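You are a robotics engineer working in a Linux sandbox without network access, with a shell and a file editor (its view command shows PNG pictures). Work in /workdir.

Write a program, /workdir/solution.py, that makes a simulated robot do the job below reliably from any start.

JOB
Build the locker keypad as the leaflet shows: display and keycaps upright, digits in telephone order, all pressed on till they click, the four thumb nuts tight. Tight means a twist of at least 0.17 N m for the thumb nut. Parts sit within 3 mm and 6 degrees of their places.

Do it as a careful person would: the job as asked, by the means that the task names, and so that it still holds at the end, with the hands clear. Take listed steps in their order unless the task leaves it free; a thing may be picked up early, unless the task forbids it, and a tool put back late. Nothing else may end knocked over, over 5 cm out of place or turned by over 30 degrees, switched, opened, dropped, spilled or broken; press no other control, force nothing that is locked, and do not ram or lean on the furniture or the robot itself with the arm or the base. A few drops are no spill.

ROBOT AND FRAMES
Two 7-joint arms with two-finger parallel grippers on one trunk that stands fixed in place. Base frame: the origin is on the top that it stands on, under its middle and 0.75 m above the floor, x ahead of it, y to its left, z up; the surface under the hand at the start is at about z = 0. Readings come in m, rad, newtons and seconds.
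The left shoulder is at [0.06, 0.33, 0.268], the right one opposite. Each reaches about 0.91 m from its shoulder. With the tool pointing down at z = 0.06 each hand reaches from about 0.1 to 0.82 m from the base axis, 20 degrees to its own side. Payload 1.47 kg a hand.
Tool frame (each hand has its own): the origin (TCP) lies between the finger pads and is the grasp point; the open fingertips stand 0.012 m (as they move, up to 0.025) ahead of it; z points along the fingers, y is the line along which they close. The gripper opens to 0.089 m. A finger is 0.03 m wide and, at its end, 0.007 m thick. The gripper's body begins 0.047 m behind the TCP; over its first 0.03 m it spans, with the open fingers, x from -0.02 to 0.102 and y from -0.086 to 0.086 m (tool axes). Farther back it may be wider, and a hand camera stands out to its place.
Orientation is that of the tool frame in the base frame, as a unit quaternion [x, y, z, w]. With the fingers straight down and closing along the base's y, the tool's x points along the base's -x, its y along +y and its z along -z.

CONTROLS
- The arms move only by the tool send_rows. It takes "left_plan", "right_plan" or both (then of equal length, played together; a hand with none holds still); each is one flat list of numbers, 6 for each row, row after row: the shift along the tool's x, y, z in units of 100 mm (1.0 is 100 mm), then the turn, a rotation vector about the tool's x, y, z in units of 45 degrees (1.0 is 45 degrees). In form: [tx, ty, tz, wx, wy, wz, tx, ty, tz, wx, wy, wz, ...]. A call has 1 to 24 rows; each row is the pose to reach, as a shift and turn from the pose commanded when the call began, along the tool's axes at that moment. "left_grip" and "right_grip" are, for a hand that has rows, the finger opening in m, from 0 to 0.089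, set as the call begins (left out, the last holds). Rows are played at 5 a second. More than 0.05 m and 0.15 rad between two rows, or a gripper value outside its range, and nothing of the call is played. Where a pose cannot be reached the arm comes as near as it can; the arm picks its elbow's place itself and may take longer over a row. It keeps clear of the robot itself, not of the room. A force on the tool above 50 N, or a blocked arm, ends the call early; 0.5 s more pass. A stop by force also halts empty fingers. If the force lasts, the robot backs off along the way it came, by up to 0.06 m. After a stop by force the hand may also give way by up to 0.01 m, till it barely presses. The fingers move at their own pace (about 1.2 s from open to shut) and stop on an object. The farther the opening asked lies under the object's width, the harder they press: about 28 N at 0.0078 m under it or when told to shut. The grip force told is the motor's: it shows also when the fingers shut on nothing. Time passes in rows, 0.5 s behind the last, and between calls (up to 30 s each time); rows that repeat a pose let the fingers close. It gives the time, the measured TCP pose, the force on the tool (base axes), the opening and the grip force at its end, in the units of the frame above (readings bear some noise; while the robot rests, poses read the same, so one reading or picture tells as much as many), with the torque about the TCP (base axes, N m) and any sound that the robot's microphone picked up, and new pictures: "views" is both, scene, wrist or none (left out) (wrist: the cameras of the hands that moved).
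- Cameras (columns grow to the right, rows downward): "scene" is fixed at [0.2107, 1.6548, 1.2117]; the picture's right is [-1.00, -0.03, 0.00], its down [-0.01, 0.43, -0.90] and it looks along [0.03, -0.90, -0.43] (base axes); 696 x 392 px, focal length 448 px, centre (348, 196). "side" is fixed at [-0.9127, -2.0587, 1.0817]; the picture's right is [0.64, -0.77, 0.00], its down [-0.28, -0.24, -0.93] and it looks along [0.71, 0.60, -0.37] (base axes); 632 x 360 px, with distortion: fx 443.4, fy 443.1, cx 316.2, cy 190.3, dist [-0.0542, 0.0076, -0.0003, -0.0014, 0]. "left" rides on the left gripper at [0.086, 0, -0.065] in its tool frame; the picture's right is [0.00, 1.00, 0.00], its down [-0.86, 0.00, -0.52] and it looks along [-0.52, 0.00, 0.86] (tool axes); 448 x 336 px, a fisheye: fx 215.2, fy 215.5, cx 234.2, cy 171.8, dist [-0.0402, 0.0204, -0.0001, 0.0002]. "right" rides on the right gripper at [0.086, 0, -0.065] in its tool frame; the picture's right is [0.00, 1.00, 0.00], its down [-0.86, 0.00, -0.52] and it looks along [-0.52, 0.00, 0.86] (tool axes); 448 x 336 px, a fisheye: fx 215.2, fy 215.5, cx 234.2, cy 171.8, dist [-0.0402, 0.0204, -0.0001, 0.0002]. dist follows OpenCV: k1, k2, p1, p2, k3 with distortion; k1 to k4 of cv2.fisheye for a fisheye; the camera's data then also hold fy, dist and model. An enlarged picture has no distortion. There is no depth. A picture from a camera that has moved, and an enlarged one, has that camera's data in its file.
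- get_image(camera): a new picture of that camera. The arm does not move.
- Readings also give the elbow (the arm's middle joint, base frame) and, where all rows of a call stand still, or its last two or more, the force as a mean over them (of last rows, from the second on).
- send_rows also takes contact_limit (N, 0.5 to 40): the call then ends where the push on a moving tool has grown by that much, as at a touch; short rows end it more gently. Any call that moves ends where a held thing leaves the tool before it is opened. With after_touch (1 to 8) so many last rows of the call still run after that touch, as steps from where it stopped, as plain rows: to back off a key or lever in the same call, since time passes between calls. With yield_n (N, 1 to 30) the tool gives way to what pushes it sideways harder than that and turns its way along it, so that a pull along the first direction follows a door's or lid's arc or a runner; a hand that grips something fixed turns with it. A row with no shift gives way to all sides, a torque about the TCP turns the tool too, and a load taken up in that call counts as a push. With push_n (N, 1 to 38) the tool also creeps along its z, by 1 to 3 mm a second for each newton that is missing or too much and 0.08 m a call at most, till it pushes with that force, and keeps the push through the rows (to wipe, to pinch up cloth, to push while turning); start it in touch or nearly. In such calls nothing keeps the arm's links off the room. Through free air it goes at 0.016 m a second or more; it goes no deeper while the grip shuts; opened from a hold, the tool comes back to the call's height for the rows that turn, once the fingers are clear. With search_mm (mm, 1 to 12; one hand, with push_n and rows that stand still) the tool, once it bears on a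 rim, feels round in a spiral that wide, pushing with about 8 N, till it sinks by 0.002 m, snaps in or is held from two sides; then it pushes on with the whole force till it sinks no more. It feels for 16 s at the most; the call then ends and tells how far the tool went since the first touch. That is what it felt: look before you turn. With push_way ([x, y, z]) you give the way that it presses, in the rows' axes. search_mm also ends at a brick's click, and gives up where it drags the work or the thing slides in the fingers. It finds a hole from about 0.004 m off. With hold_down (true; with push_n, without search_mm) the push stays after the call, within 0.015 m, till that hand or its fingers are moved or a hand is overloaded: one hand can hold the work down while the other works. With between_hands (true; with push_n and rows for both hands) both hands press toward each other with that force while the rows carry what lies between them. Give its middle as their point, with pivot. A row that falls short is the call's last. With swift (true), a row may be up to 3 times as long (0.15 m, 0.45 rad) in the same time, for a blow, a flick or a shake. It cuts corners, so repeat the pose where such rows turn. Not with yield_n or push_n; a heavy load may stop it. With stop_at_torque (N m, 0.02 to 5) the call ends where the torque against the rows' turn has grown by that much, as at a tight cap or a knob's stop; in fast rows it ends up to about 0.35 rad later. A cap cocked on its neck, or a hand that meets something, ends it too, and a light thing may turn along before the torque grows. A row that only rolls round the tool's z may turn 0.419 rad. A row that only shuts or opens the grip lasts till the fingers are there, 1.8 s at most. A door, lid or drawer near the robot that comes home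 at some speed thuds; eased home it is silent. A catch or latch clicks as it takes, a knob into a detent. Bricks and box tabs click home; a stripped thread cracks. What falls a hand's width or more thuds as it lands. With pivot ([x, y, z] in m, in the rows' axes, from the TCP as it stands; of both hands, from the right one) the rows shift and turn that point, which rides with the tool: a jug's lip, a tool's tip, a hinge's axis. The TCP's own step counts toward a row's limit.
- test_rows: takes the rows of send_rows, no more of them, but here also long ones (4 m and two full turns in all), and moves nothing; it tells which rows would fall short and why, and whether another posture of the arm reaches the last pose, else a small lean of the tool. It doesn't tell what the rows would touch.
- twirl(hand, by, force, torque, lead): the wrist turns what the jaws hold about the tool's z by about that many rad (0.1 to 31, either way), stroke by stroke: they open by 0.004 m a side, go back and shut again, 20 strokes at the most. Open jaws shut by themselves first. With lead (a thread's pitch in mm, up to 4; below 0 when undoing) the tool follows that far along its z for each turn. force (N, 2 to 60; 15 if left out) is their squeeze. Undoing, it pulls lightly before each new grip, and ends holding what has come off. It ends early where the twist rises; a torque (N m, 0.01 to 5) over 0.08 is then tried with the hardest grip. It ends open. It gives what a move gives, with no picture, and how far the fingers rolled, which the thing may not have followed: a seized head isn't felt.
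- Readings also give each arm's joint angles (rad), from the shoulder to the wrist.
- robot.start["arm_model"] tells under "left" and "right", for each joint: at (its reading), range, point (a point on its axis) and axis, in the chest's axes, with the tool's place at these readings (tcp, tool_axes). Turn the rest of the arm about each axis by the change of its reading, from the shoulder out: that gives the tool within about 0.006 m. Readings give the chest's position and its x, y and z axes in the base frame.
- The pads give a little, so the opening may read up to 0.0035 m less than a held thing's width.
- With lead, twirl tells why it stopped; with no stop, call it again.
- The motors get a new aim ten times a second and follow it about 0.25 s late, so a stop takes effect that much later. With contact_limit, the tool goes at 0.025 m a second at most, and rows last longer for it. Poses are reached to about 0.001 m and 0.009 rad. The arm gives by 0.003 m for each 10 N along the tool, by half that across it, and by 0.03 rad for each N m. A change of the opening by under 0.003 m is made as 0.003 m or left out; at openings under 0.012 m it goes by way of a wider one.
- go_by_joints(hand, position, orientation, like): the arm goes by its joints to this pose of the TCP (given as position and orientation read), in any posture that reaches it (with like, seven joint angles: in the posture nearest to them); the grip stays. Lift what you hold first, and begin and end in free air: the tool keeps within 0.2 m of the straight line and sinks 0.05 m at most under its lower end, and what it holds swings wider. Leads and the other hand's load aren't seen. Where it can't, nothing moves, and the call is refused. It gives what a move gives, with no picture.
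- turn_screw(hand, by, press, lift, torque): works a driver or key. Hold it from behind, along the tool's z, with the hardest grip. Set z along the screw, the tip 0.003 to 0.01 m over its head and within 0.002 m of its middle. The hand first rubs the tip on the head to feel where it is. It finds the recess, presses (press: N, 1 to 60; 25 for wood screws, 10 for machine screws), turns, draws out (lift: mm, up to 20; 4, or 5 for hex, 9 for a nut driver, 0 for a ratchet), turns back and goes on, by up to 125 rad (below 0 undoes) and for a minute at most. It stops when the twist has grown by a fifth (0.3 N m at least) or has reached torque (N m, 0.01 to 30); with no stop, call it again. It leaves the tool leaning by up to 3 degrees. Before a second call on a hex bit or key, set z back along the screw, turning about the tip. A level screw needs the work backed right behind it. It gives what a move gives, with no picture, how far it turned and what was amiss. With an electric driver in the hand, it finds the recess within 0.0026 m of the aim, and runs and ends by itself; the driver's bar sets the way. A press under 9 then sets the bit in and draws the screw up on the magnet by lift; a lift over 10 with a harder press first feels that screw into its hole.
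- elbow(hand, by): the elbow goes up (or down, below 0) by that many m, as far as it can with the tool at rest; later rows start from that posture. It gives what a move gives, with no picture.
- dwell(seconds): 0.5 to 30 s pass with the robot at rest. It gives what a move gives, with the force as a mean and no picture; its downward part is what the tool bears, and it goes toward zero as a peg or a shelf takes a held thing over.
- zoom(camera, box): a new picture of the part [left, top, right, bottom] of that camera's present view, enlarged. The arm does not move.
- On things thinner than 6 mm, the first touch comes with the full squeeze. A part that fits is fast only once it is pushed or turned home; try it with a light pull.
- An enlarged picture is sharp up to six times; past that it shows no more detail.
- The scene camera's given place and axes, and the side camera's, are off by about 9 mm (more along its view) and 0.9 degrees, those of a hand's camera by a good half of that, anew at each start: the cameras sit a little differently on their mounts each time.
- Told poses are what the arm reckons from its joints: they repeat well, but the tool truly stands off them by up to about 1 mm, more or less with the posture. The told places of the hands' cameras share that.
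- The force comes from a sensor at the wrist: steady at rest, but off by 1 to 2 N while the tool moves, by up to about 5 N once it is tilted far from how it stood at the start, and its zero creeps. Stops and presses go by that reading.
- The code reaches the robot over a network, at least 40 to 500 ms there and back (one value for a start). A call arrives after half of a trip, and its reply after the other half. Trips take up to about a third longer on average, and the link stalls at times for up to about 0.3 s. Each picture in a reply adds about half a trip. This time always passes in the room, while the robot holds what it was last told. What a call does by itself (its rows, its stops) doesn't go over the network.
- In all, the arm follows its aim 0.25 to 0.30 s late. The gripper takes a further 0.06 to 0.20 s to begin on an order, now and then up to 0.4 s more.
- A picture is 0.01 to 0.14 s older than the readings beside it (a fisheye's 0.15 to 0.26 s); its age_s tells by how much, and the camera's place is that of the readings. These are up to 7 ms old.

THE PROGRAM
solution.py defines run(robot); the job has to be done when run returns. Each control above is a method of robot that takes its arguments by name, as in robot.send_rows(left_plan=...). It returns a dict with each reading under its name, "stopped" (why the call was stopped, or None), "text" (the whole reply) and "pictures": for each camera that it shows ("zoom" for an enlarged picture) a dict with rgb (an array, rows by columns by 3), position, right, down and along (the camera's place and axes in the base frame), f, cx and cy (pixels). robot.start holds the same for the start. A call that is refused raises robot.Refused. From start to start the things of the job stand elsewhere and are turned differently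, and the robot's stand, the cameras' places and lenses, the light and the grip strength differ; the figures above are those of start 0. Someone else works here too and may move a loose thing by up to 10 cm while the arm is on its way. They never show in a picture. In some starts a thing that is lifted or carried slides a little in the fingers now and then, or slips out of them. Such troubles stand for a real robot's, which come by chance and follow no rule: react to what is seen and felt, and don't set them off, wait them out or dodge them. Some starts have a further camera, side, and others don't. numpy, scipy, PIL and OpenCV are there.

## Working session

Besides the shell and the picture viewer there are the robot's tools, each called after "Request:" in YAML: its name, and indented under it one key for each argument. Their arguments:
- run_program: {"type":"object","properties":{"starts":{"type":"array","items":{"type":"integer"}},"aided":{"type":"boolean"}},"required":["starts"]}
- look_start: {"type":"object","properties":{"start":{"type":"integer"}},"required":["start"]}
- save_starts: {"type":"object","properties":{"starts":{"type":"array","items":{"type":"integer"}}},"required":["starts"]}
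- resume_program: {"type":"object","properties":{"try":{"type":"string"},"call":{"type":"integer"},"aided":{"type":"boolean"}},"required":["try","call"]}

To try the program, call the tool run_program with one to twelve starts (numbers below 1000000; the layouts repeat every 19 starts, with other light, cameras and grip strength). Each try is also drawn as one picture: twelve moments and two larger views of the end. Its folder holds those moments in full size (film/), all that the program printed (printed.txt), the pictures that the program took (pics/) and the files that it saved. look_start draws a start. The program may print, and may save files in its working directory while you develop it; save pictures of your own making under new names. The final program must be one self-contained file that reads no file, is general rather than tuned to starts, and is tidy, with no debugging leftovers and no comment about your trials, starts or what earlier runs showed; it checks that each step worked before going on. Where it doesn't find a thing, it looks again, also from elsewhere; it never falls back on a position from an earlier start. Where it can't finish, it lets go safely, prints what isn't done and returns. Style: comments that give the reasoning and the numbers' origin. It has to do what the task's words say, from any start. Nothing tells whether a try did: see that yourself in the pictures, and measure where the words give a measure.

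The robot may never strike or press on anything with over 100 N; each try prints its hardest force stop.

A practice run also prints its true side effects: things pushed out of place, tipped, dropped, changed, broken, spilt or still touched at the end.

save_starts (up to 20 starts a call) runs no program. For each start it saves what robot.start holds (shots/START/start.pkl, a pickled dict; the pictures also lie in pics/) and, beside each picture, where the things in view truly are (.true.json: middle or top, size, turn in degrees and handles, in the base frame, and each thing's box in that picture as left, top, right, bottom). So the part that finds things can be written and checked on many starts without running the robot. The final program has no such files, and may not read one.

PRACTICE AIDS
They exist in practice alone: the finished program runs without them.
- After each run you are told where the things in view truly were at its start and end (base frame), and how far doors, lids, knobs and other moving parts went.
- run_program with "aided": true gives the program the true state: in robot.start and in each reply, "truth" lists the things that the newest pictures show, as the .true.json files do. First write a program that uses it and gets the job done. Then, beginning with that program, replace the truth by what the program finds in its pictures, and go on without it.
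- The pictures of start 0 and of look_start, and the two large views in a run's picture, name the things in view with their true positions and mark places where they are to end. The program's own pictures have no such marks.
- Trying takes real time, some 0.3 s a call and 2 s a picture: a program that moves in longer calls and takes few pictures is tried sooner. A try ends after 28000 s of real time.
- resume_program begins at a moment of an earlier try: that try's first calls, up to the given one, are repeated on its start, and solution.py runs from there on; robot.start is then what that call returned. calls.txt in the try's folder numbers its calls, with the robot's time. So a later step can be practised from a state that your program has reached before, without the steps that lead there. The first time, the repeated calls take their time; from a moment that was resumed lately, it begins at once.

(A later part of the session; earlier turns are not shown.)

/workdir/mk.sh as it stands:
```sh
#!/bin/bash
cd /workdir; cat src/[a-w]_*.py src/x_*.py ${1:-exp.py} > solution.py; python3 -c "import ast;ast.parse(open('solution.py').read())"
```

```bash
cd /workdir && cat src/d_arm.py src/d_map.py
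```

```text
# ---------------------------------------------------------------- the arms

CAMERA = Pose((0.086, 0, -0.065), turn(-np.arctan2(0.5165, 0.8563) * Y) @ turn(90 * DEG * Z))
FULLY_OPEN = 0.089


def tip_length(opening):
    """How far the fingertips stand ahead of the TCP; the linkage draws them back as it opens."""
    return np.interp(opening, [0, 0.028, 0.04, 0.06, 0.089], [0.0248, 0.0246, 0.0237, 0.0206, 0.012])


def gripper(opening, camera=True):
    """The hand as blocks in the tool frame: per side the pad, its backing and two steps of
    the linkage; then the body, and the camera with its bracket and counterweight."""
    h, t = opening / 2 / MM, tip_length(opening) / MM
    solids = [block((-24, 34), (-54, 54), (-150, -46))]
    for s in (1, -1):
        solids += [block((-15, 15), (s * h, s * (h + 7)), (t - 52, t)),
                   block((-9, 9), (s * h, s * (h + 14)), (t - 40, t - 9)),
                   block((-14, 14), (s * h, s * (h + 28)), (t - 56, t - 36)),
                   block((-14, 14), (s * h, s * min(h + 52, 86)), (-80, t - 56))]
    if camera:
        solids += [block((72, 110), (-16, 16), (-102, -57)), block((-56, 75), (-19, 19), (-132, -77)),
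                   block((-42, 42), (-52, 52), (-260, -150))]
    return solids


def aimed(target, distance, R, ahead, aside):
    """The tool's pose that has the target this far from the camera, at these angles off the tool's z."""
    return Pose(target - R @ (CAMERA.p + distance * unit(np.array([-np.tan(ahead), np.tan(aside), 1]))), R)


class Arm:
    """One arm with its camera. All moves are given in the base frame and sent relative to
    the measured pose, so that repeating a move corrects what is left of its error."""

    def __init__(self, robot, name, readings):
        self.robot, self.name, self.readings = robot, name, readings
        self.side = 1 if name == "left" else -1
        chest = Pose(readings["chest position"], np.array(readings["chest axes"]).T)
        self.shoulder = chest.apply(robot.start["arm_model"][name]["point"][0])
        self.lens = robot.start["pictures"][name]
        self.mount, self.snaps = Pose(), 0
        self.held, self.hold = None, Pose()  # the part in the fingers and its pose in the tool frame

    def read(self, what):
        return self.readings[f"{self.name}_{what}"]

    @property
    def pose(self):
        return Pose(self.read("position"), Rotation.from_quat(self.read("orientation")).as_matrix())

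    @property
    def opening(self):
        return self.read("opening")

    def call(self, control, **arguments):
        reply = getattr(self.robot, control)(**arguments)
        self.readings.update(reply)
        self.snaps += "snap" in str(reply.get("heard"))
        return reply

    def rows(self, poses):
        back = self.pose.inverse()
        steps = [back @ pose for pose in poses]
        return [float(v) for step in steps for v in np.r_[step.p / 0.1, rotvec(step.R) / (45 * DEG)]]

    def play(self, poses, grip=None, **options):
        if grip is not None:
            options[f"{self.name}_grip"] = float(grip)
        return self.call("send_rows", **{f"{self.name}_plan": self.rows(poses)}, **options)

    def twist(self, pose):
        """The last joint's angle at this pose with the elbow upright, give or take full turns."""
        offset = pose.p - self.shoulder
        return wrap(self.side * (lean_and_yaw(pose.R)[1] - np.arctan2(offset[1], offset[0])) - np.pi)

    def ease(self, pose):
        """How well the arm reaches a pose, by the wrist's distance from the column (the wrist is
        247 mm behind the TCP): 1 for sure, 0 perhaps, -1 not at all."""
        out = np.linalg.norm((pose.apply(-0.247 * Z) - self.shoulder)[:2])
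        if not 0.165 < out < 0.72:
            return -1
        return int(0.24 < out < 0.62 and pose.R[2, 2] < -0.9 and pose.p[2] < 0.3)

    def effort(self, pose):
        """About how many seconds it takes to get to a pose; dear near the last joint's limit."""
        twist = self.twist(pose)
        spin = abs(twist - self.read("joint angles")[6])
        return max(np.linalg.norm(pose.p - self.pose.p) / 0.2, spin / 0.65) + 30 * max(abs(twist) - 2.6, 0)

    def reaches(self, poses):
        """Whether the arm can follow these poses; the robot is asked where that is in doubt."""
        ease = min(map(self.ease, poses))
        if ease:
            return ease > 0
        some = [poses[round(k)] for k in np.linspace(0, len(poses) - 1, min(len(poses), 8))]
        return "short" not in self.robot.test_rows(**{f"{self.name}_plan": self.rows(some)})["text"]

    def route(self, goals, stride=0.04, stride_angle=0.13):
        """Rows through the goals: straight lines for the hand (or what it holds) that bend round the
        arm's own column, with the yaw turning the way that keeps the last joint inside its +-175 degrees."""
        here, poses = self.pose, []
        joint = self.read("joint angles")[6]
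        twist = joint + wrap(self.twist(here) - joint)
        pivot = self.hold.p * [1, 1, 0]
        for goal in goals:
            # The elbow can swing to lend the joint some 0.3 rad, which spares a full turn.
            new_twist = twist + wrap(self.twist(goal) - twist)
            if abs(new_twist) > np.pi + 0.3:
                new_twist = wrap(new_twist)
            (lean, yaw), (new_lean, new_yaw) = lean_and_yaw(here.R), lean_and_yaw(goal.R)
            a, b = (here.p - self.shoulder)[:2], (goal.p - self.shoulder)[:2]
            rough = self.side * (new_twist - twist) + np.arctan2(b[1], b[0]) - np.arctan2(a[1], a[0])
            spin = rough + wrap(new_yaw - yaw - rough)
            s = np.linspace(0, 1, 50)
            path = np.linspace(here.apply(pivot), goal.apply(pivot), 50)
            offsets = (path - self.shoulder)[:, :2]
            least = np.interp(s, [0, 0.3, 0.7, 1], np.minimum(0.26, np.linalg.norm(offsets[[0, 0, -1, -1]], axis=1)))
            path[:, :2] += unit(offsets) * np.maximum(least - np.linalg.norm(offsets, axis=1), 0)[:, None]
            angle = np.hypot(spin, np.linalg.norm(new_lean - lean)) + 0.5 * abs(spin) * np.linalg.norm(new_lean - lean)
            length = 49 * np.linalg.norm(np.diff(path, axis=0), axis=1).max() + angle * np.linalg.norm(pivot)
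            count = max(1, int(np.ceil(max(length / stride, angle / stride_angle))))
            for f in np.arange(1, count + 1) / count:
                R = turn(lean + f * (new_lean - lean)) @ down(yaw + f * spin)
                poses.append(Pose([np.interp(f, s, axis) for axis in path.T] - R @ pivot, R))
            here, twist = goal, new_twist
        return poses

    def move(self, *goals, grip=None, stride=0.04):
        """Goes through the goals in free air. The last pose is held for two more rows, as the
        arm lags by 0.3 s and a picture shows what was up to 0.26 s ago."""
        poses = self.route(goals, stride)
        poses += poses[-1:] * 2
        for first in range(0, len(poses), 24):
            reply = self.play(poses[first:first + 24], grip)
            if reply["stopped"]:
                raise Trouble(f"the {self.name} arm was {reply['stopped']}")
            if gap(self.pose, poses[first:first + 24][-1])[0] > 0.012:
                raise Trouble(f"the {self.name} arm fell short of its aim")

    def feel(self, goal, limit, stride):
        """Goes to the goal, unless it meets something with this force (N) first."""
        poses = self.route([goal], stride)
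        for first in range(0, len(poses), 24):
            reply = self.play(poses[first:first + 24], contact_limit=limit)
            if reply["stopped"]:
                break
        return reply

    def settle(self, goal):
        """Goes to the goal as exactly as can be. The motors' aim lies on a grid of 1 mm and half
        a degree, so only corrections by whole steps of it have a sure effect."""
        self.move(goal)
        for _ in range(3):
            here = self.pose
            shift = np.round((goal.p - here.p) / MM * 0.9) * MM
            twist = np.round(rotvec(goal.R @ here.R.T) / (0.5 * DEG) * 0.75) * 0.5 * DEG
            if not shift[:2].any() and not twist.any():
                break
            self.play([Pose(here.p + shift, turn(twist) @ here.R)])

    def grip(self, opening):
        return self.play([self.pose], grip=opening)

    def look(self, target, half):
        """An enlarged picture that spans half (m) to each side of the target."""
        camera = self.pose @ CAMERA @ self.mount
        q = camera.inverse().apply(target)
        off_axis = np.arctan2(np.hypot(*q[:2]), q[2])
        bend = 1 + sum(k * off_axis ** (2 * i + 2) for i, k in enumerate(self.lens["dist"]))
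        middle = [self.lens["cx"], self.lens["cy"]] + self.lens["f"] * off_axis * bend * unit(q[:2])
        size = np.array(self.lens["rgb"].shape[1::-1])
        reach = np.clip(self.lens["f"] * np.arctan2(half, np.linalg.norm(q)), 24, size[1] / 2)
        middle = np.clip(middle, reach, size - reach)
        reply = self.robot.zoom(camera=self.name, box=[round(v) for v in np.r_[middle - reach, middle + reach]])
        return View(reply["pictures"]["zoom"], self)


# ---------------------------------------------------------------- the table from above

CELL = 2 * MM


def grid(x, y):
    """Points CELL apart over two ranges, 2 mm above the origin's plane (about the parts' middles)."""
    return np.stack(np.meshgrid(np.arange(*x, CELL), np.arange(*y, CELL), 2 * MM, indexing="ij"), -1)[:, :, 0]


def find_mat(views):
    """The mat's pose from its near and left edges, where warm wood gives way to the blue table.
    It lies square to the robot and is 12 mm thick."""
    points = grid((0.1, 0.6), (0.1, 0.85)) + 10 * MM * Z
    falls = []
    for axis, way in ((0, -1), (1, 1)):
        total, count = 0, 0
        for view in views:
            inner, outer = (view.project(points + s * way * 6 * MM * np.eye(3)[axis]) for s in (-1, 1))
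            seen = view.inside(inner) & view.inside(outer)
            fall = view.sample(inner, view.tints)[..., 0] - view.sample(outer, view.tints)[..., 0]
            total, count = total + (seen * np.clip(fall, -0.6, 0.6)).sum(1 - axis), count + seen.sum(1 - axis)
        falls.append(ndimage.gaussian_filter1d(total / (count + 30), 2))
    if falls[1].max() < 0.2:
        raise Trouble("the mat was not found")
    guess = flat(points[falls[0].argmax(), 0, 0], points[0, falls[1].argmax(), 1] - 0.45, 0.012)
    return fit(MAT, guess, views, (6, 4, 2), ON_A_SURFACE)[0]


class Map:
    """What the views show on the mat and the table that is neither mat nor table."""

    def __init__(self, views, mat, solids):
        self.points = mat.apply(grid((-0.12, 0.48), (-0.596, 0.596)))
        self.layers = []
        for view in views:
            eye, pixels = view.camera.p, view.project(self.points)
            seen = view.inside(pixels)
            points = self.points[seen]
            on_mat = np.zeros_like(seen)
            on_mat[seen] = hidden(points + (points - eye) * 0.014 / (eye[2] - 0.014), eye, MAT.placed(mat), 0)
            seen[seen] = ~hidden(points, eye, [*solids, *view.fingers], -3 * MM)
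            tints = view.sample(pixels, view.tints)
            # The mat is the warmest large thing in a picture and the table the coolest.
            plain = np.where(on_mat[..., None], self.backdrop(tints, seen & on_mat, 85),
                             self.backdrop(tints, seen & ~on_mat, 30))
            warm, green, bright = np.moveaxis(tints - plain, -1, 0)
            odd = seen & ((abs(warm) > 0.13) | (abs(green) > 0.1) | (bright < -0.9) | (bright > 0.4))
            gold = (warm > np.where(on_mat, 0.5, 1.2)) & (green > 0.08)
            self.layers.append((seen, odd, gold & odd))
        self.seen = sum(layer[0].astype(int) for layer in self.layers)
        self.odd = sum(layer[1].astype(np.float32) for layer in self.layers) / np.maximum(self.seen, 1)

    @staticmethod
    def backdrop(tints, region, percentile):
        """The region's own tints, smoothed over some 50 mm, with whatever lies on it left out."""
        if not region.any():
            return tints
        plain = np.percentile(tints[region], [percentile, 50, 50], axis=0).diagonal()
        for allowed in (0.15, 0.11, 0.09):
            weight = (region & (abs(tints - plain)[..., :2].max(-1) < allowed)).astype(np.float32)[..., None]
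            sums = cv2.blur(cv2.blur(np.dstack([tints * weight, weight]), (21, 21)), (21, 21))
            plain = (sums[..., :3] + 0.02 * plain) / (sums[..., 3:] + 0.02)
        return plain

    def rectangles(self, length, width, count=3):
        """The poses (up to a half turn) where a rectangle is best filled, with a free rim."""
        odd = cv2.resize(self.odd.astype(np.float32), None, fx=0.5, fy=0.5, interpolation=cv2.INTER_AREA)
        along, across = np.meshgrid(*[np.arange(-48, 49) * 2 * CELL] * 2, indexing="ij")
        yaws, merits = np.arange(0, 180, 3) * DEG, []
        for yaw in yaws:
            out = np.maximum(abs(along * np.cos(yaw) + across * np.sin(yaw)) - length / 2,
                             abs(across * np.cos(yaw) - along * np.sin(yaw)) - width / 2)
            inner, rim = (out < 0) & (out > -0.03), (out > 0) & (out < 0.016)
            merits.append(cv2.filter2D(odd, -1, inner / inner.sum() - rim / rim.sum(), borderType=cv2.BORDER_CONSTANT))
        merits, places, poses = np.array(merits), self.points[::2, ::2][:len(odd), :odd.shape[1]], []
        for _ in range(count):
            k, row, column = np.unravel_index(merits.argmax(), merits.shape)
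            poses.append(flat(*places[row, column], yaws[k]))
            merits[:, np.linalg.norm(places - poses[-1].p, axis=-1) < 0.1] = -1
        return poses

    def blobs(self):
        """Places of small things with the shapes that they may have, the largest first."""
        found = []
        for seen, odd, gold in self.layers:
            solid = ndimage.binary_fill_holes(ndimage.binary_closing(odd))
            solid = ndimage.binary_opening(solid, np.ones((4, 4))) & seen
            depth = ndimage.gaussian_filter(ndimage.distance_transform_edt(solid), 1.0) * CELL
            labels = ndimage.label(solid)[0]
            for row, column in np.argwhere((depth == ndimage.maximum_filter(depth, 11)) & (depth > 5.5 * MM)):
                whole = labels == labels[row, column]
                near = whole & (np.linalg.norm(self.points - self.points[row, column], axis=-1) < 0.018)
                shapes = [NUT] if gold[near].mean() > 0.2 else [CAP, NUT]
                found.append((depth[row, column], self.points[near].mean(0), shapes))
                if whole.sum() * CELL ** 2 > 0.002:  # the display covers 0.0036 m2, a cap a third of that
                    found.append((1 + whole.sum(), self.points[whole].mean(0), [DISPLAY]))
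        return [blob[1:] for blob in sorted(found, key=lambda blob: -blob[0])]


def find_big(shape, size, height, views, chart):
    """The pose of the housing, board or plate, which lies flat with its origin about this high."""
    best = None, 0.0
    for guess in chart.rectangles(*size):
        near = [view for view in views if view.inside(view.project(guess.p), -100)]
        for half_turn in (0, np.pi) if near else ():
            guesses = scattered(flat(*guess.p[:2], height, guess.yaw + half_turn), ON_A_SURFACE * [1, 1, 1, 0, 0, 0.4], 24)
            found = search(shape, guesses, near, (4 * MM, 2 * MM, MM), ON_A_SURFACE * [1, 1, 1, 0.1, 0.1, 1])
            best = max(best, found, key=lambda pair: pair[1])
        if best[1] > 0.45:
            return fit(shape, best[0], near, (3, 2, 1.5), ON_A_SURFACE * [1, 1, 20, 3, 3, 1])[0]
    raise Trouble(f"the {shape.name} was not found")


@functools.cache
def ways_to_lie(shape):
    """Poses over the origin in which a small part may lie: flat, leaning on the mat's edge,
    on its side or upside down, on the table or on the mat."""
    period, tilts = {CAP: (90, (32, 90)), DISPLAY: (180, ()), NUT: (15, (40, 90, 140, 180))}[shape]
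    turns = [turn(yaw * DEG * Z) for yaw in np.arange(0, period, period / 12)]
    for tilt, toward in itertools.product(tilts, range(0, 360, 40)):
        turns += [turn(toward * DEG * Z) @ turn(tilt * DEG * Y) @ turn(yaw * DEG * Z)
                  for yaw in range(0, period if tilt < 90 else 1, 30)]
    return [Pose((0, 0, floor + shape.depth(R)), R) for R in turns for floor in (0, 0.012)]


def find_small(shape, place, views):
    """The pose of a small part that lies about this place, and the share of its edges that were met."""
    ways = ways_to_lie(shape) * (1 + 200 // len(ways_to_lie(shape)))
    shifts = np.random.default_rng(0).normal(size=(len(ways), 3)) * [4 * MM, 4 * MM, MM] + place * [1, 1, 0]
    pose, share = search(shape, [way.shifted(shift) for way, shift in zip(ways, shifts)], views,
                         np.array([5, 3, 2, 1, 0.5]) * MM, 2 * ANYHOW)
    return fit(shape, pose, views, (3, 2), ANYHOW * 0.5)[0], share


def calibrate(arm, shape, pose, height, views, others):
    """Finds how the camera truly sits on the hand from views of one part with the hand turned
    several ways: a shift of the camera makes the part seem to wander as the hand turns."""
    rows, places = [], []
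    for view in views:
        guesses = scattered(pose, np.array([8 * MM, 8 * MM, 3 * MM, 0, 0, 0.01]), 60)
        seen = search(shape, guesses, [view], np.array([4, 2, 1]) * MM, ANYHOW * [1, 1, 1, 0.01, 0.01, 0.2])[0]
        seen, share = fit(shape, seen, [view], (4, 2, 1.5), ANYHOW * [2, 2, 2, 0.1, 0.1, 0.2])
        if share > 0.55:
            rows.append(np.c_[np.eye(3)[:, :2], -view.camera.R])
            places.append(seen.p - height * Z)
    if len(rows) < 3:
        raise Trouble(f"the {arm.name} camera saw too little of the {shape.name}")
    x, y, *shift = np.linalg.lstsq(np.vstack(rows), np.concatenate(places), rcond=None)[0]
    arm.mount = arm.mount @ Pose(shift)
    return fit(shape, flat(x, y, height, pose.yaw), views + others, (6, 4, 3, 2, 1.5),
               ON_A_SURFACE * [1, 1, 0.1, 0.1, 0.1, 1], calibrate=arm)
```

```bash
cd /workdir && cat src/e_bench.py
```

```text
# ---------------------------------------------------------------- moving among the things

@functools.cache
def hand_points(opening_mm):
    """Points on the hand, each with the room it needs: the fingers' shape is known to
    1 mm, the rest only roughly."""
    solids = gripper(opening_mm * MM)
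    skins = [(solid.skin(5 * MM), 0) if solid.high[2] > 0 else (solid.skin(16 * MM), 4 * MM) for solid in solids]
    return np.vstack([np.c_[skin, np.full(len(skin), room)] for skin, room in skins])


def clearance(poses, points, solids):
    """The least room, up to 30 mm, that points (tool frame, as in hand_points) keep from the solids."""
    places = np.vstack([pose.apply(points[:, :3]) for pose in poses])
    room = np.tile(points[:, 3], len(poses))
    low, high = places.min(0) - 0.03, places.max(0) + 0.03
    least = 0.03
    for solid in solids:
        if (solid.bounds[1] > low).all() and (solid.bounds[0] < high).all():
            near = places[:, 2] < solid.bounds[1][2] + 0.03
            least = (solid.distance(places[near]) - room[near]).min(initial=least)
    return least


class Part:
    """A part of the keypad. One that was only seen from afar is rough: its place may be 5 mm off."""

    def __init__(self, shape, pose, rough=False):
        self.shape, self.pose, self.rough = shape, pose, rough
        self.label, self.seat = None, None

    def solids(self):
        if not self.rough:
            return self.shape.placed(self.pose)
        half = self.shape.solids[0].high[:2] + 5 * MM if self.shape is DISPLAY else (0.018, 0.018)
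        return [Box((*half, 0), (-half[0], -half[1], 0.032), flat(*self.pose.p[:2], 0, self.pose.yaw))]

    @property
    def outline(self):
        return UNDERLINED_CAP if self.shape is CAP and self.label else self.shape


class Bench:
    """What is known of the table, and the ways of the hands among the things on it."""

    # The big parts' outlines, and the heights of their origins as they are laid out.
    BIG = {PLATE: ((0.3, 0.17), 0.0225), BOARD: ((0.24, 0.136), 0.014), HOUSING: ((0.3, 0.17), MAT_TOP)}

    def __init__(self, robot):
        readings = dict(robot.start)
        self.left, self.right = self.arms = [Arm(robot, name, readings) for name in ("left", "right")]
        self.mat, self.stale, self.calibrated = None, True, False
        self.loose, self.fitted = [], []  # the first of the fitted is the housing itself
        # The arms' columns, and the camera pole with its foot.
        self.own = [solid.moved(Pose(arm.shoulder * [1, 1, 0])) for arm in self.arms for solid in disc(72, (0, 330))]
        self.own += [block((-50, 50), (-50, 50), (0, 60)), block((-100, 30), (-35, 35), (0, 900))]

    def solids(self, without=None, floors=True):
        fixed = [solid.moved(self.mat) for solid in ROOM + FLOORS * floors] + self.own
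        return fixed + [solid for part in self.loose + self.fitted if part is not without for solid in part.solids()]

    def load(self, arm, opening=None):
        """Points on the hand and on what it holds."""
        points = [hand_points(round((opening or arm.opening) / MM))]
        if arm.held:
            skin = np.vstack([solid.skin(8 * MM) for solid in arm.held.shape.placed(arm.hold)])
            points.append(np.c_[skin, np.zeros(len(skin))])
        return np.vstack(points)

    def way(self, arm, goal, then=()):
        """Goals that lead to this one through free air: straight, or over higher and higher corners."""
        here, points, solids = arm.pose, self.load(arm), self.solids()
        need = min(0.012, clearance([here, goal], points, solids)) - 1.5 * MM
        asked = 0
        for lift in (None, 0, 0.04, 0.09, 0.15):
            height = max(here.p[2], goal.p[2]) + (lift or 0)
            start, end = (Pose((*pose.p[:2], height), pose.R) for pose in (here, goal))
            inward = [Pose((np.clip(pose.p[0], 0.3, 0.42), *pose.p[1:]), pose.R) for pose in (start, end)]
            for corners in [[]] if lift is None else [[start, end], [start, *inward, end]]:
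                goals = [*corners, goal]
                if clearance(arm.route(goals, 0.015), points, solids) > need:
                    if arm.reaches(arm.route([*goals, *then])):
                        return goals
                    asked += 1
                    if asked == 3:
                        return None

    def go(self, arm, goals, grip=None):
        if not goals:
            raise Trouble(f"the {arm.name} arm has no free way")
        arm.move(*goals, grip=grip, stride=0.03 if arm.held else 0.04)
        # The elbow drifts sideways; off the upright plane through the wrist, it goes back up.
        ahead = unit((arm.pose.apply(-0.247 * Z) - arm.shoulder) * [1, 1, 0])
        if abs(np.cross(ahead, arm.read("elbow") - arm.shoulder)[2]) > 0.12:
            arm.call("elbow", hand=arm.name, by=0.15)

    def travel(self, arm, goal, grip=None):
        self.go(arm, self.way(arm, goal), grip)

    def park(self, arm):
        """Over its own end of the mat, out of the other arm's way and out of its pictures."""
        goal = Pose(self.mat.apply((0.14, arm.side * 0.46, 0.27)), down(arm.side * 90 * DEG))
        if gap(arm.pose, goal)[0] > 0.03:
            self.travel(arm, goal, grip=0.04)

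    def use(self, arm):
        self.park(self.left if arm is self.right else self.right)
        return arm

    def view(self, arm, target, half, distance=0.19, earlier=()):
        """A picture of the target from a new side, 30 degrees or more from the earlier views."""
        options, yaw = [], lean_and_yaw(arm.pose.R)[1]
        for spin, lean, (ahead, aside), far in itertools.product(
                range(0, 360, 30), (0, -15, 20, 40), ((10, -21), (10, 21), (28, 0), (-6, 0)), (1, 1.3)):
            pose = aimed(target, distance * far, down(yaw + spin * DEG, lean * DEG), ahead * DEG, aside * DEG)
            toward = unit(pose.apply(CAMERA.p) - target)
            if toward[2] > 0.75 and all(toward @ unit(view.camera.p - target) < 0.866 for view in earlier) and arm.ease(pose) >= 0:
                options.append((arm.effort(pose) + abs(lean) / 15 + 4 * far - 2 * arm.ease(pose) - 3 * toward[2], pose))
        points, solids = self.load(arm), self.solids()
        tall = [solid for solid in solids if solid.distance(target) > 5 * MM]
        free = (pose for _, pose in sorted(options, key=lambda option: option[0])
                if clearance([pose], points, solids) > 0.012 and not hidden(target, pose.apply(CAMERA.p), tall))
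        self.go(arm, next(filter(None, (self.way(arm, pose) for pose in itertools.islice(free, 8))), None))
        return arm.look(target, half)

    # ------------------------------------------------------------ finding the things

    def overlook(self, arm, y, half=0.16):
        """Two pictures from 0.45 m above that span the table's depth at this y."""
        pose = aimed(np.array([0.37, y, 0.01]), 0.45, down(arm.side * 90 * DEG, -12 * DEG), 12 * DEG, 0)
        arm.move(Pose((*arm.pose.p[:2], max(arm.pose.p[2], 0.25)), arm.pose.R), pose, grip=0.04)
        return [arm.look(np.array([x, y - 0.04 * (arm is self.right), 0.01]), half) for x in (0.25, 0.49)]

    def survey(self):
        """Looks over the whole table and finds all parts anew."""
        if self.mat is None:
            views = self.overlook(self.left, 0.58) + self.overlook(self.left, 0.34)
            self.mat = find_mat(views)
        views = {}
        for arm, stations in ((self.left, (0.44, 0.15)), (self.right, (-0.39, -0.1))):
            self.use(arm)
            views[arm] = [view for y in stations for view in self.overlook(arm, self.mat.p[1] + y)]
        if not self.calibrated:
            self.calibrate(self.right, BOARD, views[self.right])
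            self.calibrate(self.left, PLATE, views[self.left])
            self.calibrated = True
        views = views[self.left] + views[self.right]
        self.mat = fit(MAT, self.mat, views, (4, 2, 1.5), ON_A_SURFACE)[0]
        self.loose = []
        chart = self.chart(views, [])
        if self.fitted:
            self.shift_keypad(find_big(self.keypad(), *self.BIG[HOUSING], views, chart))
        else:
            self.fitted = [Part(HOUSING, find_big(HOUSING, *self.BIG[HOUSING], views, chart))]
        for shape in (BOARD, PLATE):
            if not self.has(shape):
                self.loose.append(Part(shape, find_big(shape, *self.BIG[shape], views, chart)))
        for place, shapes in self.chart(views, self.loose + self.fitted).blobs():
            near = [view for view in views if view.inside(view.project(place), 15)]
            if near and all(solid.distance(place) > 3 * MM for part in self.loose for solid in part.solids()):
                pose, share, shape = max(((*find_small(shape, place, near), shape) for shape in shapes), key=lambda f: f[1])
                if share > (0.5 if shape is DISPLAY else 0.3):
                    self.loose.append(Part(shape, flat(*(pose.p if shape is DISPLAY else place)[:2], 0.016, pose.yaw), True))
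        self.stale = False

    def chart(self, views, parts):
        hiding = [solid.moved(self.mat) for solid in ROOM] + self.own + [solid for part in parts for solid in part.solids()]
        return Map(views, self.mat, hiding)

    def calibrate(self, arm, shape, views):
        size, height = self.BIG[shape]
        pose = find_big(shape, size, height, views, self.chart(views, []))
        self.use(arm)
        round_about = []
        for yaw, slant in ((30, 30), (90, 0), (150, 15), (215, 25), (270, 30)):
            goals = self.way(arm, aimed(pose.p, 0.28, down(arm.side * yaw * DEG, (slant - 12) * DEG), 12 * DEG, 0))
            if goals:
                self.go(arm, goals)
                round_about.append(arm.look(pose.p, 0.56 * size[0]))
        calibrate(arm, shape, pose, height, round_about, views)

    def has(self, shape):
        return next((part for part in self.fitted if part.shape is shape), None)

    def keypad(self):
        """The housing with all that is fitted to it as one shape; the small parts only hide edges."""
        edges, lines, solids = [], [], []
        for part in self.fitted:
            pose = self.fitted[0].pose.inverse() @ part.pose
            solids += part.shape.placed(pose)
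            if part.shape in self.BIG:
                points = np.c_[pose.apply(part.shape.points[:, :3]), part.shape.points[:, 3:] @ pose.R.T]
                edges.append(points[~part.shape.thin])
                lines.append(points[part.shape.thin])
        return Shape("keypad", edges, solids, lines)

    def shift_keypad(self, pose):
        shift = pose @ self.fitted[0].pose.inverse()
        for part in self.fitted:
            part.pose = shift @ part.pose

    def find_keypad(self, views, blockers=()):
        """Finds the keypad where it was last seen, give or take the few mm that a push drags it."""
        pose, share = locate(self.keypad(), self.fitted[0].pose, views, ON_A_SURFACE * [1, 1, 1, 0.5, 0.5, 0.4], blockers=blockers)
        log('keypad', ps(pose), round(share, 2)); note(views, self.keypad(), pose, 'keypad')
        if share < 0.5:
            raise Trouble("the keypad is not where it was")
        self.shift_keypad(pose)

    def examine(self, arm, part):
        """Looks at a part from two sides or more, to know just how it lies and what it is."""
        if part.shape in self.BIG:
            views = [self.view(arm, part.pose.p, 0.17, 0.26)]
            pose, share = locate(part.shape, part.pose, views, ON_A_SURFACE)
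            log('big', ps(pose), round(share, 2))
            if share < 0.55:
                raise Trouble(f"the {part.shape.name} is not where it was")
            part.pose = pose
            return views
        views, place = [], part.pose.p
        while len(views) < 4:
            views.append(self.view(arm, place, 0.075, earlier=views))
            if len(views) < 2:
                continue
            pose, share = find_small(part.shape, place, views)
            log('examine', part.shape.name, ps(pose), round(share, 2), len(views))
            if share < 0.45:
                note(views, part.shape, pose, 'missed')
                if len(views) == 3:
                    break
                continue
            label, likeness = None, 1.0
            if part.shape is not NUT:
                pose, label, likeness = read_print(part.shape, pose, views)
                log('   read', label, round(likeness, 2), ps(pose))
            if likeness < (0.75 if part.shape is CAP else 0.3) and len(views) < 4:
                continue
            if likeness < (0.6 if part.shape is CAP else 0.2):
                # No print on the large face that is best seen, so that is the underside.
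                facing = max((unit(view.camera.p - pose.p) @ pose.R[:, 2] for view in views), key=abs)
                pose, label = pose @ Pose(R=turn(np.pi * X * (facing > 0))), None
            part.pose, part.label, part.rough = pose, label, False
            note(views, part.outline, pose, 'examine')
            for other in self.loose:
                if other.rough and all(view.inside(view.project(other.pose.p), 50) for view in views[:2]):
                    pose, share = find_small(other.shape, other.pose.p, views)
                    if share > 0.5:
                        other.pose, other.rough = pose, False
            return views
        raise Trouble(f"the {part.shape.name} is not where it was")
```

```bash
cd /workdir && cat src/f_handling.py src/g_job.py
```

```text
# ---------------------------------------------------------------- picking up and setting down

Grip = collections.namedtuple("Grip", "centres width depth yaws release")

# Per part: the points that it may be gripped round, its width there, how far the fingertips go
# past that point, the tool's yaws, and the opening that lets it go once it is fitted (all in mm).
# The board is taken by its middle switch and the plate by a flange.
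GRIPS = {BOARD: Grip([(-4, 0, 2)], 16, 0, range(0, 360, 90), 27),
         PLATE: Grip([(0, 83.75, 3), (0, -83.75, 3)], 2.5, 0, (0, 180), 16),
         DISPLAY: Grip([(0, 0, 0)], 40, -1, (90, 270), 44),
         CAP: Grip([(0, 0, 0)], 28, 0.5, range(0, 360, 90), 34),
         NUT: Grip([(0, 0, 0)], 24.4, 4, range(0, 360, 20), 34)}

# The tilts (degrees) from which a part that is let go settles upright, on its side or upside
# down, with a good margin to its tipping angles, and the price of the regrips that follow.
RESTS = {CAP: [(0, 30, 0), (90, 15, 10), (180, 30, 20)],
         NUT: [(0, 20, 0), (90, 12, 10), (180, 25, 20)],
         DISPLAY: [(0, 25, 0)]}


def grip_pose(shape, centre, yaw, pitch, offset, deeper):
    """The tool's pose in the part's frame, pitched about the closing line, with the part an
    offset along the pads and deeper between them than usual (degrees and mm)."""
    grip, R = GRIPS[shape], down(yaw * DEG, pitch * DEG)
    return Pose(MM * np.array(centre) - R @ (offset * MM, 0, tip_length(grip.width * MM) - (grip.depth + deeper) * MM), R)


def square_in_hand(shape, hold):
    """Whether a part that is held like this can be pushed straight onto its seat."""
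    if shape not in RESTS:
        return True
    usual = grip_pose(shape, (0, 0, 0), 0, 0, 0, 0).inverse()
    return (-hold.R[2, 2] > np.cos((8 if shape is NUT else 13) * DEG)
            and abs(hold.p[0]) < 7.5 * MM and hold.p[2] - usual.p[2] < 4.5 * MM)


def ways_down(shape, hold):
    """How a held part can be left on a flat top: (price, the hand's lean, the part's height when
    it is let go, the drop from there), the best first."""
    corners = np.vstack([np.c_[solid.corners, np.full(8, 1.5 * MM if solid.high[2] > 0 else 6 * MM)]
                         for solid in gripper(GRIPS[shape].width * MM)])
    ways = []
    for lean in np.arange(-75, 46, 5):
        R = down(0, lean * DEG)
        lying = R @ hold.R
        height = shape.depth(lying)
        drop = max(0, (corners[:, 3] - (corners[:, :3] - hold.p) @ R[2]).max() - height)
        for rest, allowed, price in RESTS[shape]:
            off = abs(Pose(R=lying).tilt / DEG - rest)
            if off <= allowed and drop < 5 * MM:
                ways.append((price + 3 * (off / allowed) ** 2 + abs(lean) / 40 + drop / (2 * MM), lean * DEG, height + drop, drop))
    return sorted(ways)


@functools.cache
def price_of_hold(shape, pitch, offset, deeper):
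    """The trouble that a grip leaves: none if the part can go straight to its seat."""
    grip = GRIPS[shape]
    hold = grip_pose(shape, grip.centres[0], grip.yaws[0], pitch, offset, deeper).inverse()
    unsure = abs(offset) / 6 + max(-deeper, 0) / 3
    direct = unsure + abs(pitch) / 10 if square_in_hand(shape, hold) else np.inf
    ways = ways_down(shape, hold) if shape in RESTS else []
    return direct, 7 + unsure / 2 + (ways[0][0] if ways else np.inf)


class Handling(Bench):
    """Gets a loose part into a hand so that it can be fitted, by way of regrips if it lies awkwardly."""

    def seat(self, arm, part, hold):
        """Where the part belongs (the top of the board is 14 mm above the housing's underside)."""
        housing, board = self.fitted[0], self.has(BOARD)
        if part.shape is BOARD:
            return housing.pose @ Pose((0, 0, 14 * MM))
        if part.shape is PLATE:
            return housing.pose @ Pose((0, 0, 28.5 * MM))
        if part.shape is DISPLAY:
            return board.pose @ Pose((94 * MM, 0, 9 * MM))
        if part.shape is CAP:
            return board.pose @ Pose(np.r_[KEY_PLACES[KEY_ORDER.index(part.label)], 25.8] * MM)
        place = housing.pose.apply(np.r_[part.label, 38.5] * MM)
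        return flat(*place, part.swing[1] + Pose(R=FINGERS_DOWN @ hold.R).yaw)

    def can_fit(self, arm, part, hold):
        if part.label is None or not square_in_hand(part.shape, hold):
            return False
        tool = self.seat(arm, part, hold) @ hold.inverse()
        room = clearance([tool, tool.shifted(0.03 * Z)], hand_points(GRIPS[part.shape].release), self.solids(part))
        return room > 0.3 * MM and arm.ease(tool) >= 0 and abs(arm.twist(tool)) < 3.0

    def grips(self, arm, part):
        """All ways to take the part, the best first: (price, the tool's pose, the hold, whether it fits so).
        A part that leans may also be taken with the closing line nearer to level; the pads then square it."""
        shape, options = part.shape, []
        small = shape in RESTS
        for centre, yaw in itertools.product(GRIPS[shape].centres, GRIPS[shape].yaws):
            axis = part.pose.R @ down(yaw * DEG)[:, 1]
            for level in (0, 0.5, 1) if abs(axis[2]) > 0.1 else (1,):
                squaring = swing(axis, unit(axis * [1, 1, 1 - level]))
                squared = Pose(part.pose.p, turn(squaring) @ part.pose.R)
                for pitch in range(-180, 180, 10) if small else (0,):
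                    tool = squared @ grip_pose(shape, centre, yaw, pitch, 0, 0)
                    if np.linalg.norm(squaring) > 28 * DEG or abs(axis[2]) > 0.7 or tool.R[2, 2] > -0.3 or arm.ease(tool) < 0:
                        continue
                    price = np.linalg.norm(squaring) / (8 * DEG) + 2 * (1 + tool.R[2, 2]) + arm.effort(tool) / 5
                    for offset, deeper in itertools.product((0, 3, -3, 6, -6, 11, -11), (0, 3, -3, -5.5)) if small else [(0, 0)]:
                        options += [(price + more, direct, squared, (centre, yaw, pitch, offset, deeper))
                                    for more, direct in zip(price_of_hold(shape, pitch, offset, deeper), (True, False))
                                    if more < np.inf]
        for price, direct, squared, grip in sorted(options, key=lambda option: option[0]):
            tool = grip_pose(shape, *grip)
            yield price, squared @ tool, tool.inverse(), direct

    def choose_grip(self, arm, part):
        """The best grip that has room round it and a free way to it: (the way, tool pose, hold, opening)."""
        width = round(GRIPS[part.shape].width)
        others = [solid for solid in self.solids(part) if solid.distance(part.pose.p) < 0.35]
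        found = []
        for price, tool, hold, direct in self.grips(arm, part):
            if len(found) >= 12 and price > found[3][0] or found and price > found[0][0] + 30:
                break
            for opening in (width + 16, width + 9):
                points = hand_points(opening)
                room = clearance([tool], points, others)
                if room > MM:
                    room = min(room, clearance([tool @ Pose(-k * 0.012 * Z) for k in range(5)], points, others + part.solids()))
                if room > MM and (not direct or self.can_fit(arm, part, hold)):
                    found = sorted([*found, (price + max(3.5 - room / MM, 0) + (opening < width + 16) / 2, tool, hold, opening * MM)],
                                   key=lambda option: option[0])
        tried = []
        for price, tool, hold, opening in found:
            if len(tried) < 6 and all(gap(tool, other)[1] > 0.1 for other in tried):
                tried.append(tool)
                goals = self.way(arm, tool @ Pose(-0.05 * Z), [tool])
                if goals:
                    log('grip', round(price, 1), ps(tool), 'lean', round(np.degrees(np.arccos(-tool.R[2, 2]))), 'hold', hs(hold), opening)
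                    return goals, tool, hold, opening
        raise Trouble(f"the {part.shape.name} cannot be gripped where it lies")

    def pick(self, arm, part, views):
        goals, tool, hold, opening = self.choose_grip(arm, part)
        self.go(arm, goals, opening)
        # A last look from right above, as someone may have moved the part meanwhile.
        small = part.shape in RESTS
        view = arm.look(part.pose.p, 0.06 if small else 0.12)
        pose, share = locate(part.outline, part.pose, views + [view], ANYHOW * 0.5 if small else ON_A_SURFACE)
        still_there = fit(part.outline, pose, [view], (4, 2), ANYHOW * 0.1)[1]
        log('last look', ps(pose), round(share, 2), round(still_there, 2)); note([view], part.outline, pose, 'last')
        if still_there < 0.45:
            raise Trouble(f"the {part.shape.name} is not where it was")
        tool, part.pose = pose @ part.pose.inverse() @ tool, pose
        arm.move(tool @ Pose(-0.022 * Z))
        arm.feel(tool, 4, 4 * MM)
        if gap(arm.pose, tool)[0] > 3 * MM:
            raise Trouble(f"a finger met something on its way to the {part.shape.name}")
        arm.grip(0)
        # The pads centre the part along the closing line and leave it where it is otherwise.
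        off = (arm.pose.inverse() @ tool).p * [1, 0, 1]
        arm.held, arm.hold, arm.origin = part, hold.shifted(off), arm.pose
        self.loose.remove(part)
        log('gripped', arm.opening, off * 1000)
        self.check_grip(arm)
        arm.move(arm.pose.shifted(0.01 * Z), arm.pose.shifted(0.055 * Z), stride=0.012)
        self.see_hold(arm)

    def check_grip(self, arm):
        width = GRIPS[arm.held.shape].width * MM
        if not max(width - 3.5 * MM, 1.5 * MM) < arm.opening < width + 5 * MM:
            raise Trouble(f"the {arm.held.shape.name} is not rightly in the fingers")

    def see_hold(self, arm):
        """Measures how the part sits in the fingers now; it can slide along the pads and turn between them."""
        self.check_grip(arm)
        part, expected = arm.held, arm.pose @ arm.hold
        view = arm.look(expected.p, 0.032 if part.shape in (CAP, NUT) else 0.06 if part.shape is DISPLAY else 0.13)
        freedom = np.array([5 * MM, MM, 3 * MM, 0.02, 0.2, 0.02] if part.shape in RESTS else [3 * MM, MM, 2 * MM, 0.03, 0.04, 0.01])
        pose, share = locate(part.outline, expected, [view], freedom, arm.pose.R)
        log('hold', hs(arm.hold), '->', hs(arm.pose.inverse() @ pose), round(share, 2)); note([view], part.outline, pose, 'hold')
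        if share < 0.45:
            raise Trouble(f"the {part.shape.name} is not seen in the fingers")
        arm.hold = arm.pose.inverse() @ pose

    def free_spots(self, arm):
        """Places on the mat with room all round, those best that are roomy, near and easy to reach."""
        spots = self.mat.apply([(x, y, 0.01) for x in np.arange(0.05, 0.32, 0.02) for y in np.arange(-0.41, 0.42, 0.02)])
        room = np.min([solid.distance(spots) for solid in self.solids(floors=False)], 0)
        prices = (np.linalg.norm(spots - arm.pose.p, axis=1) - 8 * np.minimum(room, 0.07)
                  + 2 * abs(np.linalg.norm((spots - arm.shoulder)[:, :2], axis=1) - 0.4))
        chosen = []
        for k in np.argsort(prices):
            if room[k] > 0.035 and all(np.linalg.norm(spots[k] - other) > 0.06 for other in chosen):
                chosen.append(spots[k])
        return chosen[:5]

    def set_down(self, arm):
        """Leaves a small part on a free spot, as upright as the hand can turn it."""
        part, options = arm.held, []
        for (price, lean, height, drop), (rank, spot), yaw in itertools.product(
                ways_down(part.shape, arm.hold), enumerate(self.free_spots(arm)), range(0, 360, 30)):
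            R = down(yaw * DEG, lean)
            tool = Pose((*spot[:2], MAT_TOP + height) - R @ arm.hold.p, R)
            if arm.ease(tool) >= 0:
                options.append((price + rank / 3 + arm.effort(tool) / 5, tool, drop))
        opening = round(GRIPS[part.shape].width) + 12
        points, solids = self.load(arm, opening * MM), self.solids(floors=False)
        free = ((tool, drop) for _, tool, drop in sorted(options, key=lambda option: option[0])
                if clearance([tool, tool @ Pose(-0.04 * Z)], points, solids) > 6 * MM)
        for tool, drop in itertools.islice(free, 10):
            goals = self.way(arm, tool.shifted(0.035 * Z), [tool])
            if goals:
                break
        else:
            raise Trouble(f"there is no room to set the {part.shape.name} down")
        log('set down', ps(tool), 'lean', round(np.degrees(np.arccos(-tool.R[2, 2]))), 'part', ps(tool @ arm.hold), 'drop', drop * 1000)
        self.go(arm, goals)
        arm.feel(tool.shifted(5 * MM * Z), 3, 4 * MM)
        arm.feel(tool.shifted(-MM * Z * (drop == 0)), 2.5, MM)
        part.pose, part.rough, part.label = arm.pose @ arm.hold, True, None
        self.let_go(arm, opening * MM)
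        self.loose.append(part)

    def let_go(self, arm, opening):
        arm.grip(opening)
        arm.held, arm.hold = None, Pose()
        away = unit(Z - arm.pose.R[:, 2])
        arm.play(arm.route([arm.pose.shifted(0.015 * away), arm.pose.shifted(0.055 * away)], 0.01))


# ---------------------------------------------------------------- the job

# Per part: how far above its seat it first meets something if it is off its place, how far above
# it it rests once it has slid on (mm), and the force that pushes it home (N). Cap and display
# click at about 12 and 18 N; a nut stands on the thread's start.
Fit = collections.namedtuple("Fit", "entry slid force")
FITS = {BOARD: Fit(14, 2.5, 0), DISPLAY: Fit(9, 5, 22), PLATE: Fit(15, 3, 0), NUT: Fit(11, 8, 0), CAP: Fit(7, 4, 17)}


class Job(Handling):

    def fetch(self, part, arm):
        for _ in range(6):
            views = self.examine(arm, part)
            if part.shape is NUT:
                self.choose_stud(arm, part)
            elif part.shape in self.BIG:
                part.label = part.shape.name
            self.pick(arm, part, views)
            if self.can_fit(arm, part, arm.hold):
                return
            self.set_down(arm)
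        raise Trouble(f"the {part.shape.name} could not be turned upright")

    def choose_stud(self, arm, nut):
        """Gives the nut a bare stud, and the range of yaws that the hand can swing through there."""
        taken = [part.label for part in self.fitted]
        for stud in sorted(set(STUD_PLACES) - set(taken)):
            place = self.fitted[0].pose.apply(np.r_[stud, 58] * MM)
            outward = np.arctan2(*(place - arm.shoulder)[1::-1]) + np.pi
            yaws = outward + np.arange(-160, 161, 10) * DEG
            solids = self.solids(nut)
            free = [clearance([Pose(place + up * Z, down(yaw)) for up in (0, 0.04)], hand_points(36), solids) > 1.5 * MM for yaw in yaws]
            runs = ndimage.label(free)[0]
            if runs.any() and arm.ease(Pose(place, down(0))) >= 0:
                nut.label, nut.swing = stud, yaws[runs == np.bincount(runs)[1:].argmax() + 1][[0, -1]]
                log('stud', stud, np.degrees(nut.swing))
                return
        raise Trouble(f"the {arm.name} arm reaches no bare stud")

    def aim(self, arm):
        """Holds the part above its seat, a big one a little aside so that the housing shows,
        and measures both the seat and the part in the hand with the same camera."""
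        part = arm.held
        tool = self.seat(arm, part, arm.hold) @ arm.hold.inverse()
        aside = unit(((tool @ arm.hold).p - tool.apply(CAMERA.p)) * [1, 1, 0]) * 0.05 * (part.shape in self.BIG)
        self.travel(arm, tool.shifted(aside + (0.05 if part.shape in self.BIG else 0.036) * Z))
        self.see_hold(arm)
        target = (self.seat(arm, part, arm.hold).p + self.fitted[0].pose.p + 0.03 * Z) / 2
        views = [arm.look((target + arm.pose.apply(CAMERA.p) * [1, 1, 0] + target * [0, 0, 1]) / 2, 0.16)]
        self.find_keypad(views, part.shape.placed(arm.pose @ arm.hold))

    def insert(self, arm):
        """Lowers the held part onto its seat; feels for the seat if it stops short, and pushes it home."""
        part, (entry, slid, force) = arm.held, FITS[arm.held.shape]
        for _ in range(3):
            self.aim(arm)
            if not self.can_fit(arm, part, arm.hold):
                raise Trouble(f"the {part.shape.name} has slid in the fingers")
            seat = self.seat(arm, part, arm.hold)
            tool, snaps = seat @ arm.hold.inverse(), arm.snaps

            def height():
                log('   rel', ps(seat.inverse() @ arm.pose @ arm.hold), arm.read('wrist_force'), arm.snaps - snaps)
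                return (seat.inverse() @ arm.pose @ arm.hold).p[2] / MM

            arm.move(Pose((*tool.p[:2], arm.pose.p[2]), tool.R), tool.shifted((entry + 10) * MM * Z), stride=0.015)
            arm.settle(tool.shifted((entry + 4) * MM * Z))
            height()
            arm.feel(arm.pose.shifted(-(entry + 8) * MM * Z), 5, 1.2 * MM)
            if height() > slid:
                arm.play([arm.pose] * 3, push_n=8, search_mm=3)
            if height() < slid + 2:
                way = [float(v) for v in arm.pose.R.T @ -Z]
                for harder in (0, 8) if force else ():
                    if arm.snaps == snaps or not harder:
                        arm.play([arm.pose] * 8, push_n=force + harder, push_way=way)
                if height() < slid and (arm.snaps > snaps or not force):
                    self.check_grip(arm)
                    part.pose = Pose((*(arm.pose @ arm.hold).p[:2], seat.p[2]), seat.R)
                    return
            arm.play(arm.route([arm.pose.shifted(0.035 * Z)], 0.005))
        raise Trouble(f"the {part.shape.name} would not go home")

    def roll(self, arm, angle, grip, **options):
        """Sets the grip, waits three rows for the fingers, and rolls about the tool's z by up to 23 degrees a row."""
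        count = int(np.ceil(abs(angle) / (23 * DEG)))
        poses = [arm.pose @ flat(0, 0, 0, angle * max(k, 0) / count) for k in range(-2, count + 1)]
        rows = [float(v) for k in range(-2, count + 1) for v in (0, 0, 0, 0, 0, angle * max(k, 0) / count / (45 * DEG))]
        return arm.call("send_rows", **{f"{arm.name}_plan": rows, f"{arm.name}_grip": grip}, **options)

    def tighten(self, arm, nut):
        """Runs the nut down in long strokes (some 40 rad for 5 mm of thread), then tightens it."""
        low, high = nut.swing
        arm.grip(0.034)
        arm.held, arm.hold = None, Pose()
        arm.settle(Pose((*nut.pose.p[:2], nut.pose.p[2] + 0.0195), down(high)))
        for _ in range(int(60 / (high - low)) + 1):
            reply = self.roll(arm, high - low, 0.02, stop_at_torque=0.1)
            st(arm, reply, 'stroke')
            if reply["stopped"]:
                break
            self.roll(arm, low - high, 0.034)
        else:
            raise Trouble("a thumb nut does not run down")
        yaw = low + (lean_and_yaw(arm.pose.R)[1] - low + 0.2) % (2 * np.pi) - 0.2
        self.roll(arm, yaw - (low + high) / 2 + 1e-3, 0.034)
        reply = arm.call("twirl", hand=arm.name, by=1.5, force=30, torque=0.25, lead=0.8)
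        st(arm, reply, 'twirl'); log(reply['text'][-600:])

    def install(self, shape, attempt):
        """Fits one part of this shape. A further attempt takes another part, or the other arm."""
        parts = sorted((part for part in self.loose if part.shape is shape), key=lambda part: abs(part.pose.p[0] - 0.36))
        if not parts:
            raise Trouble(f"no loose {shape.name} is to be seen")
        part = parts[attempt % len(parts)]
        on_the_left = part.pose.p[1] > (0.04 if shape is not BOARD else self.fitted[0].pose.p[1])
        arm = self.use(self.left if on_the_left != (attempt // len(parts) % 3 == 2) else self.right)
        log('=====', shape.name, arm.name, ps(part.pose))
        self.fetch(part, arm)
        self.insert(arm)
        self.fitted.append(part)
        if shape is NUT:
            self.tighten(arm, part)
        self.let_go(arm, GRIPS[shape].release * MM)
        if shape in self.BIG:
            self.check_seat(arm, part)

    def check_seat(self, arm, part):
        """Measures how the board or the plate lies in the housing."""
        views = [self.view(arm, part.pose.p, 0.19, 0.28)]
        views.append(self.view(arm, part.pose.p, 0.19, 0.28, views))
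        self.find_keypad(views)
        housing = self.fitted[0]
        if part.shape is BOARD:
            housing.pose = fit(HOUSING, housing.pose, views, (4, 2, 1.5), ON_A_SURFACE, blockers=part.solids())[0]
        part.pose, share = locate(part.shape, part.pose, views, ANYHOW * 0.4, blockers=housing.solids())
        distance, angle = gap(part.pose, self.seat(arm, part, None))
        log('seated', ps(housing.pose.inverse() @ part.pose), round(share, 2)); note(views, part.shape, part.pose, 'seated')
        if share < 0.5 or distance > 3 * MM or angle > 2 * DEG:
            self.fitted.remove(part)
            raise Trouble(f"the {part.shape.name} does not lie in its place")

    def recover(self):
        """Brings the hands clear and empty after a mishap; all is then looked at anew."""
        self.stale = True
        for arm in self.arms:
            if arm.pose.p[2] < 0.13:
                arm.play(arm.route([arm.pose.shifted(0.05 * Z)], 0.01))
            if arm.held and arm.opening > 1.5 * MM:
                if arm.held.shape in RESTS:
                    self.set_down(arm)
                else:
                    self.travel(arm, arm.origin.shifted(0.04 * Z))
                    arm.feel(arm.origin, 4, 2 * MM)
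                    self.let_go(arm, GRIPS[arm.held.shape].release * MM)
            arm.held, arm.hold = None, Pose()

    def build(self):
        for shape, count in STEPS:
            attempt = 0
            while sum(part.shape is shape for part in self.fitted) < count:
                try:
                    if self.stale:
                        self.survey()
                        log('survey', ps(self.mat), [(p.shape.name[0], (p.pose.p[:2] * 1000).round().tolist()) for p in self.loose + self.fitted[:1]])
                    self.install(shape, attempt)
                    attempt = 0
                    checkpoint(self)
                except (Trouble, self.left.robot.Refused) as trouble:
                    print("TROUBLE", trouble)
                    attempt += 1
                    self.recover()
                    if attempt > TRIES:
                        return
        for arm in self.arms:
            self.park(arm)


STEPS = [(BOARD, 1), (DISPLAY, 1), (PLATE, 1), (NUT, 1), (CAP, 2)]
TRIES = 0
```

```bash
cd /workdir && ./mk.sh && python3 -c "import solution"
```

```text
(no output)
```

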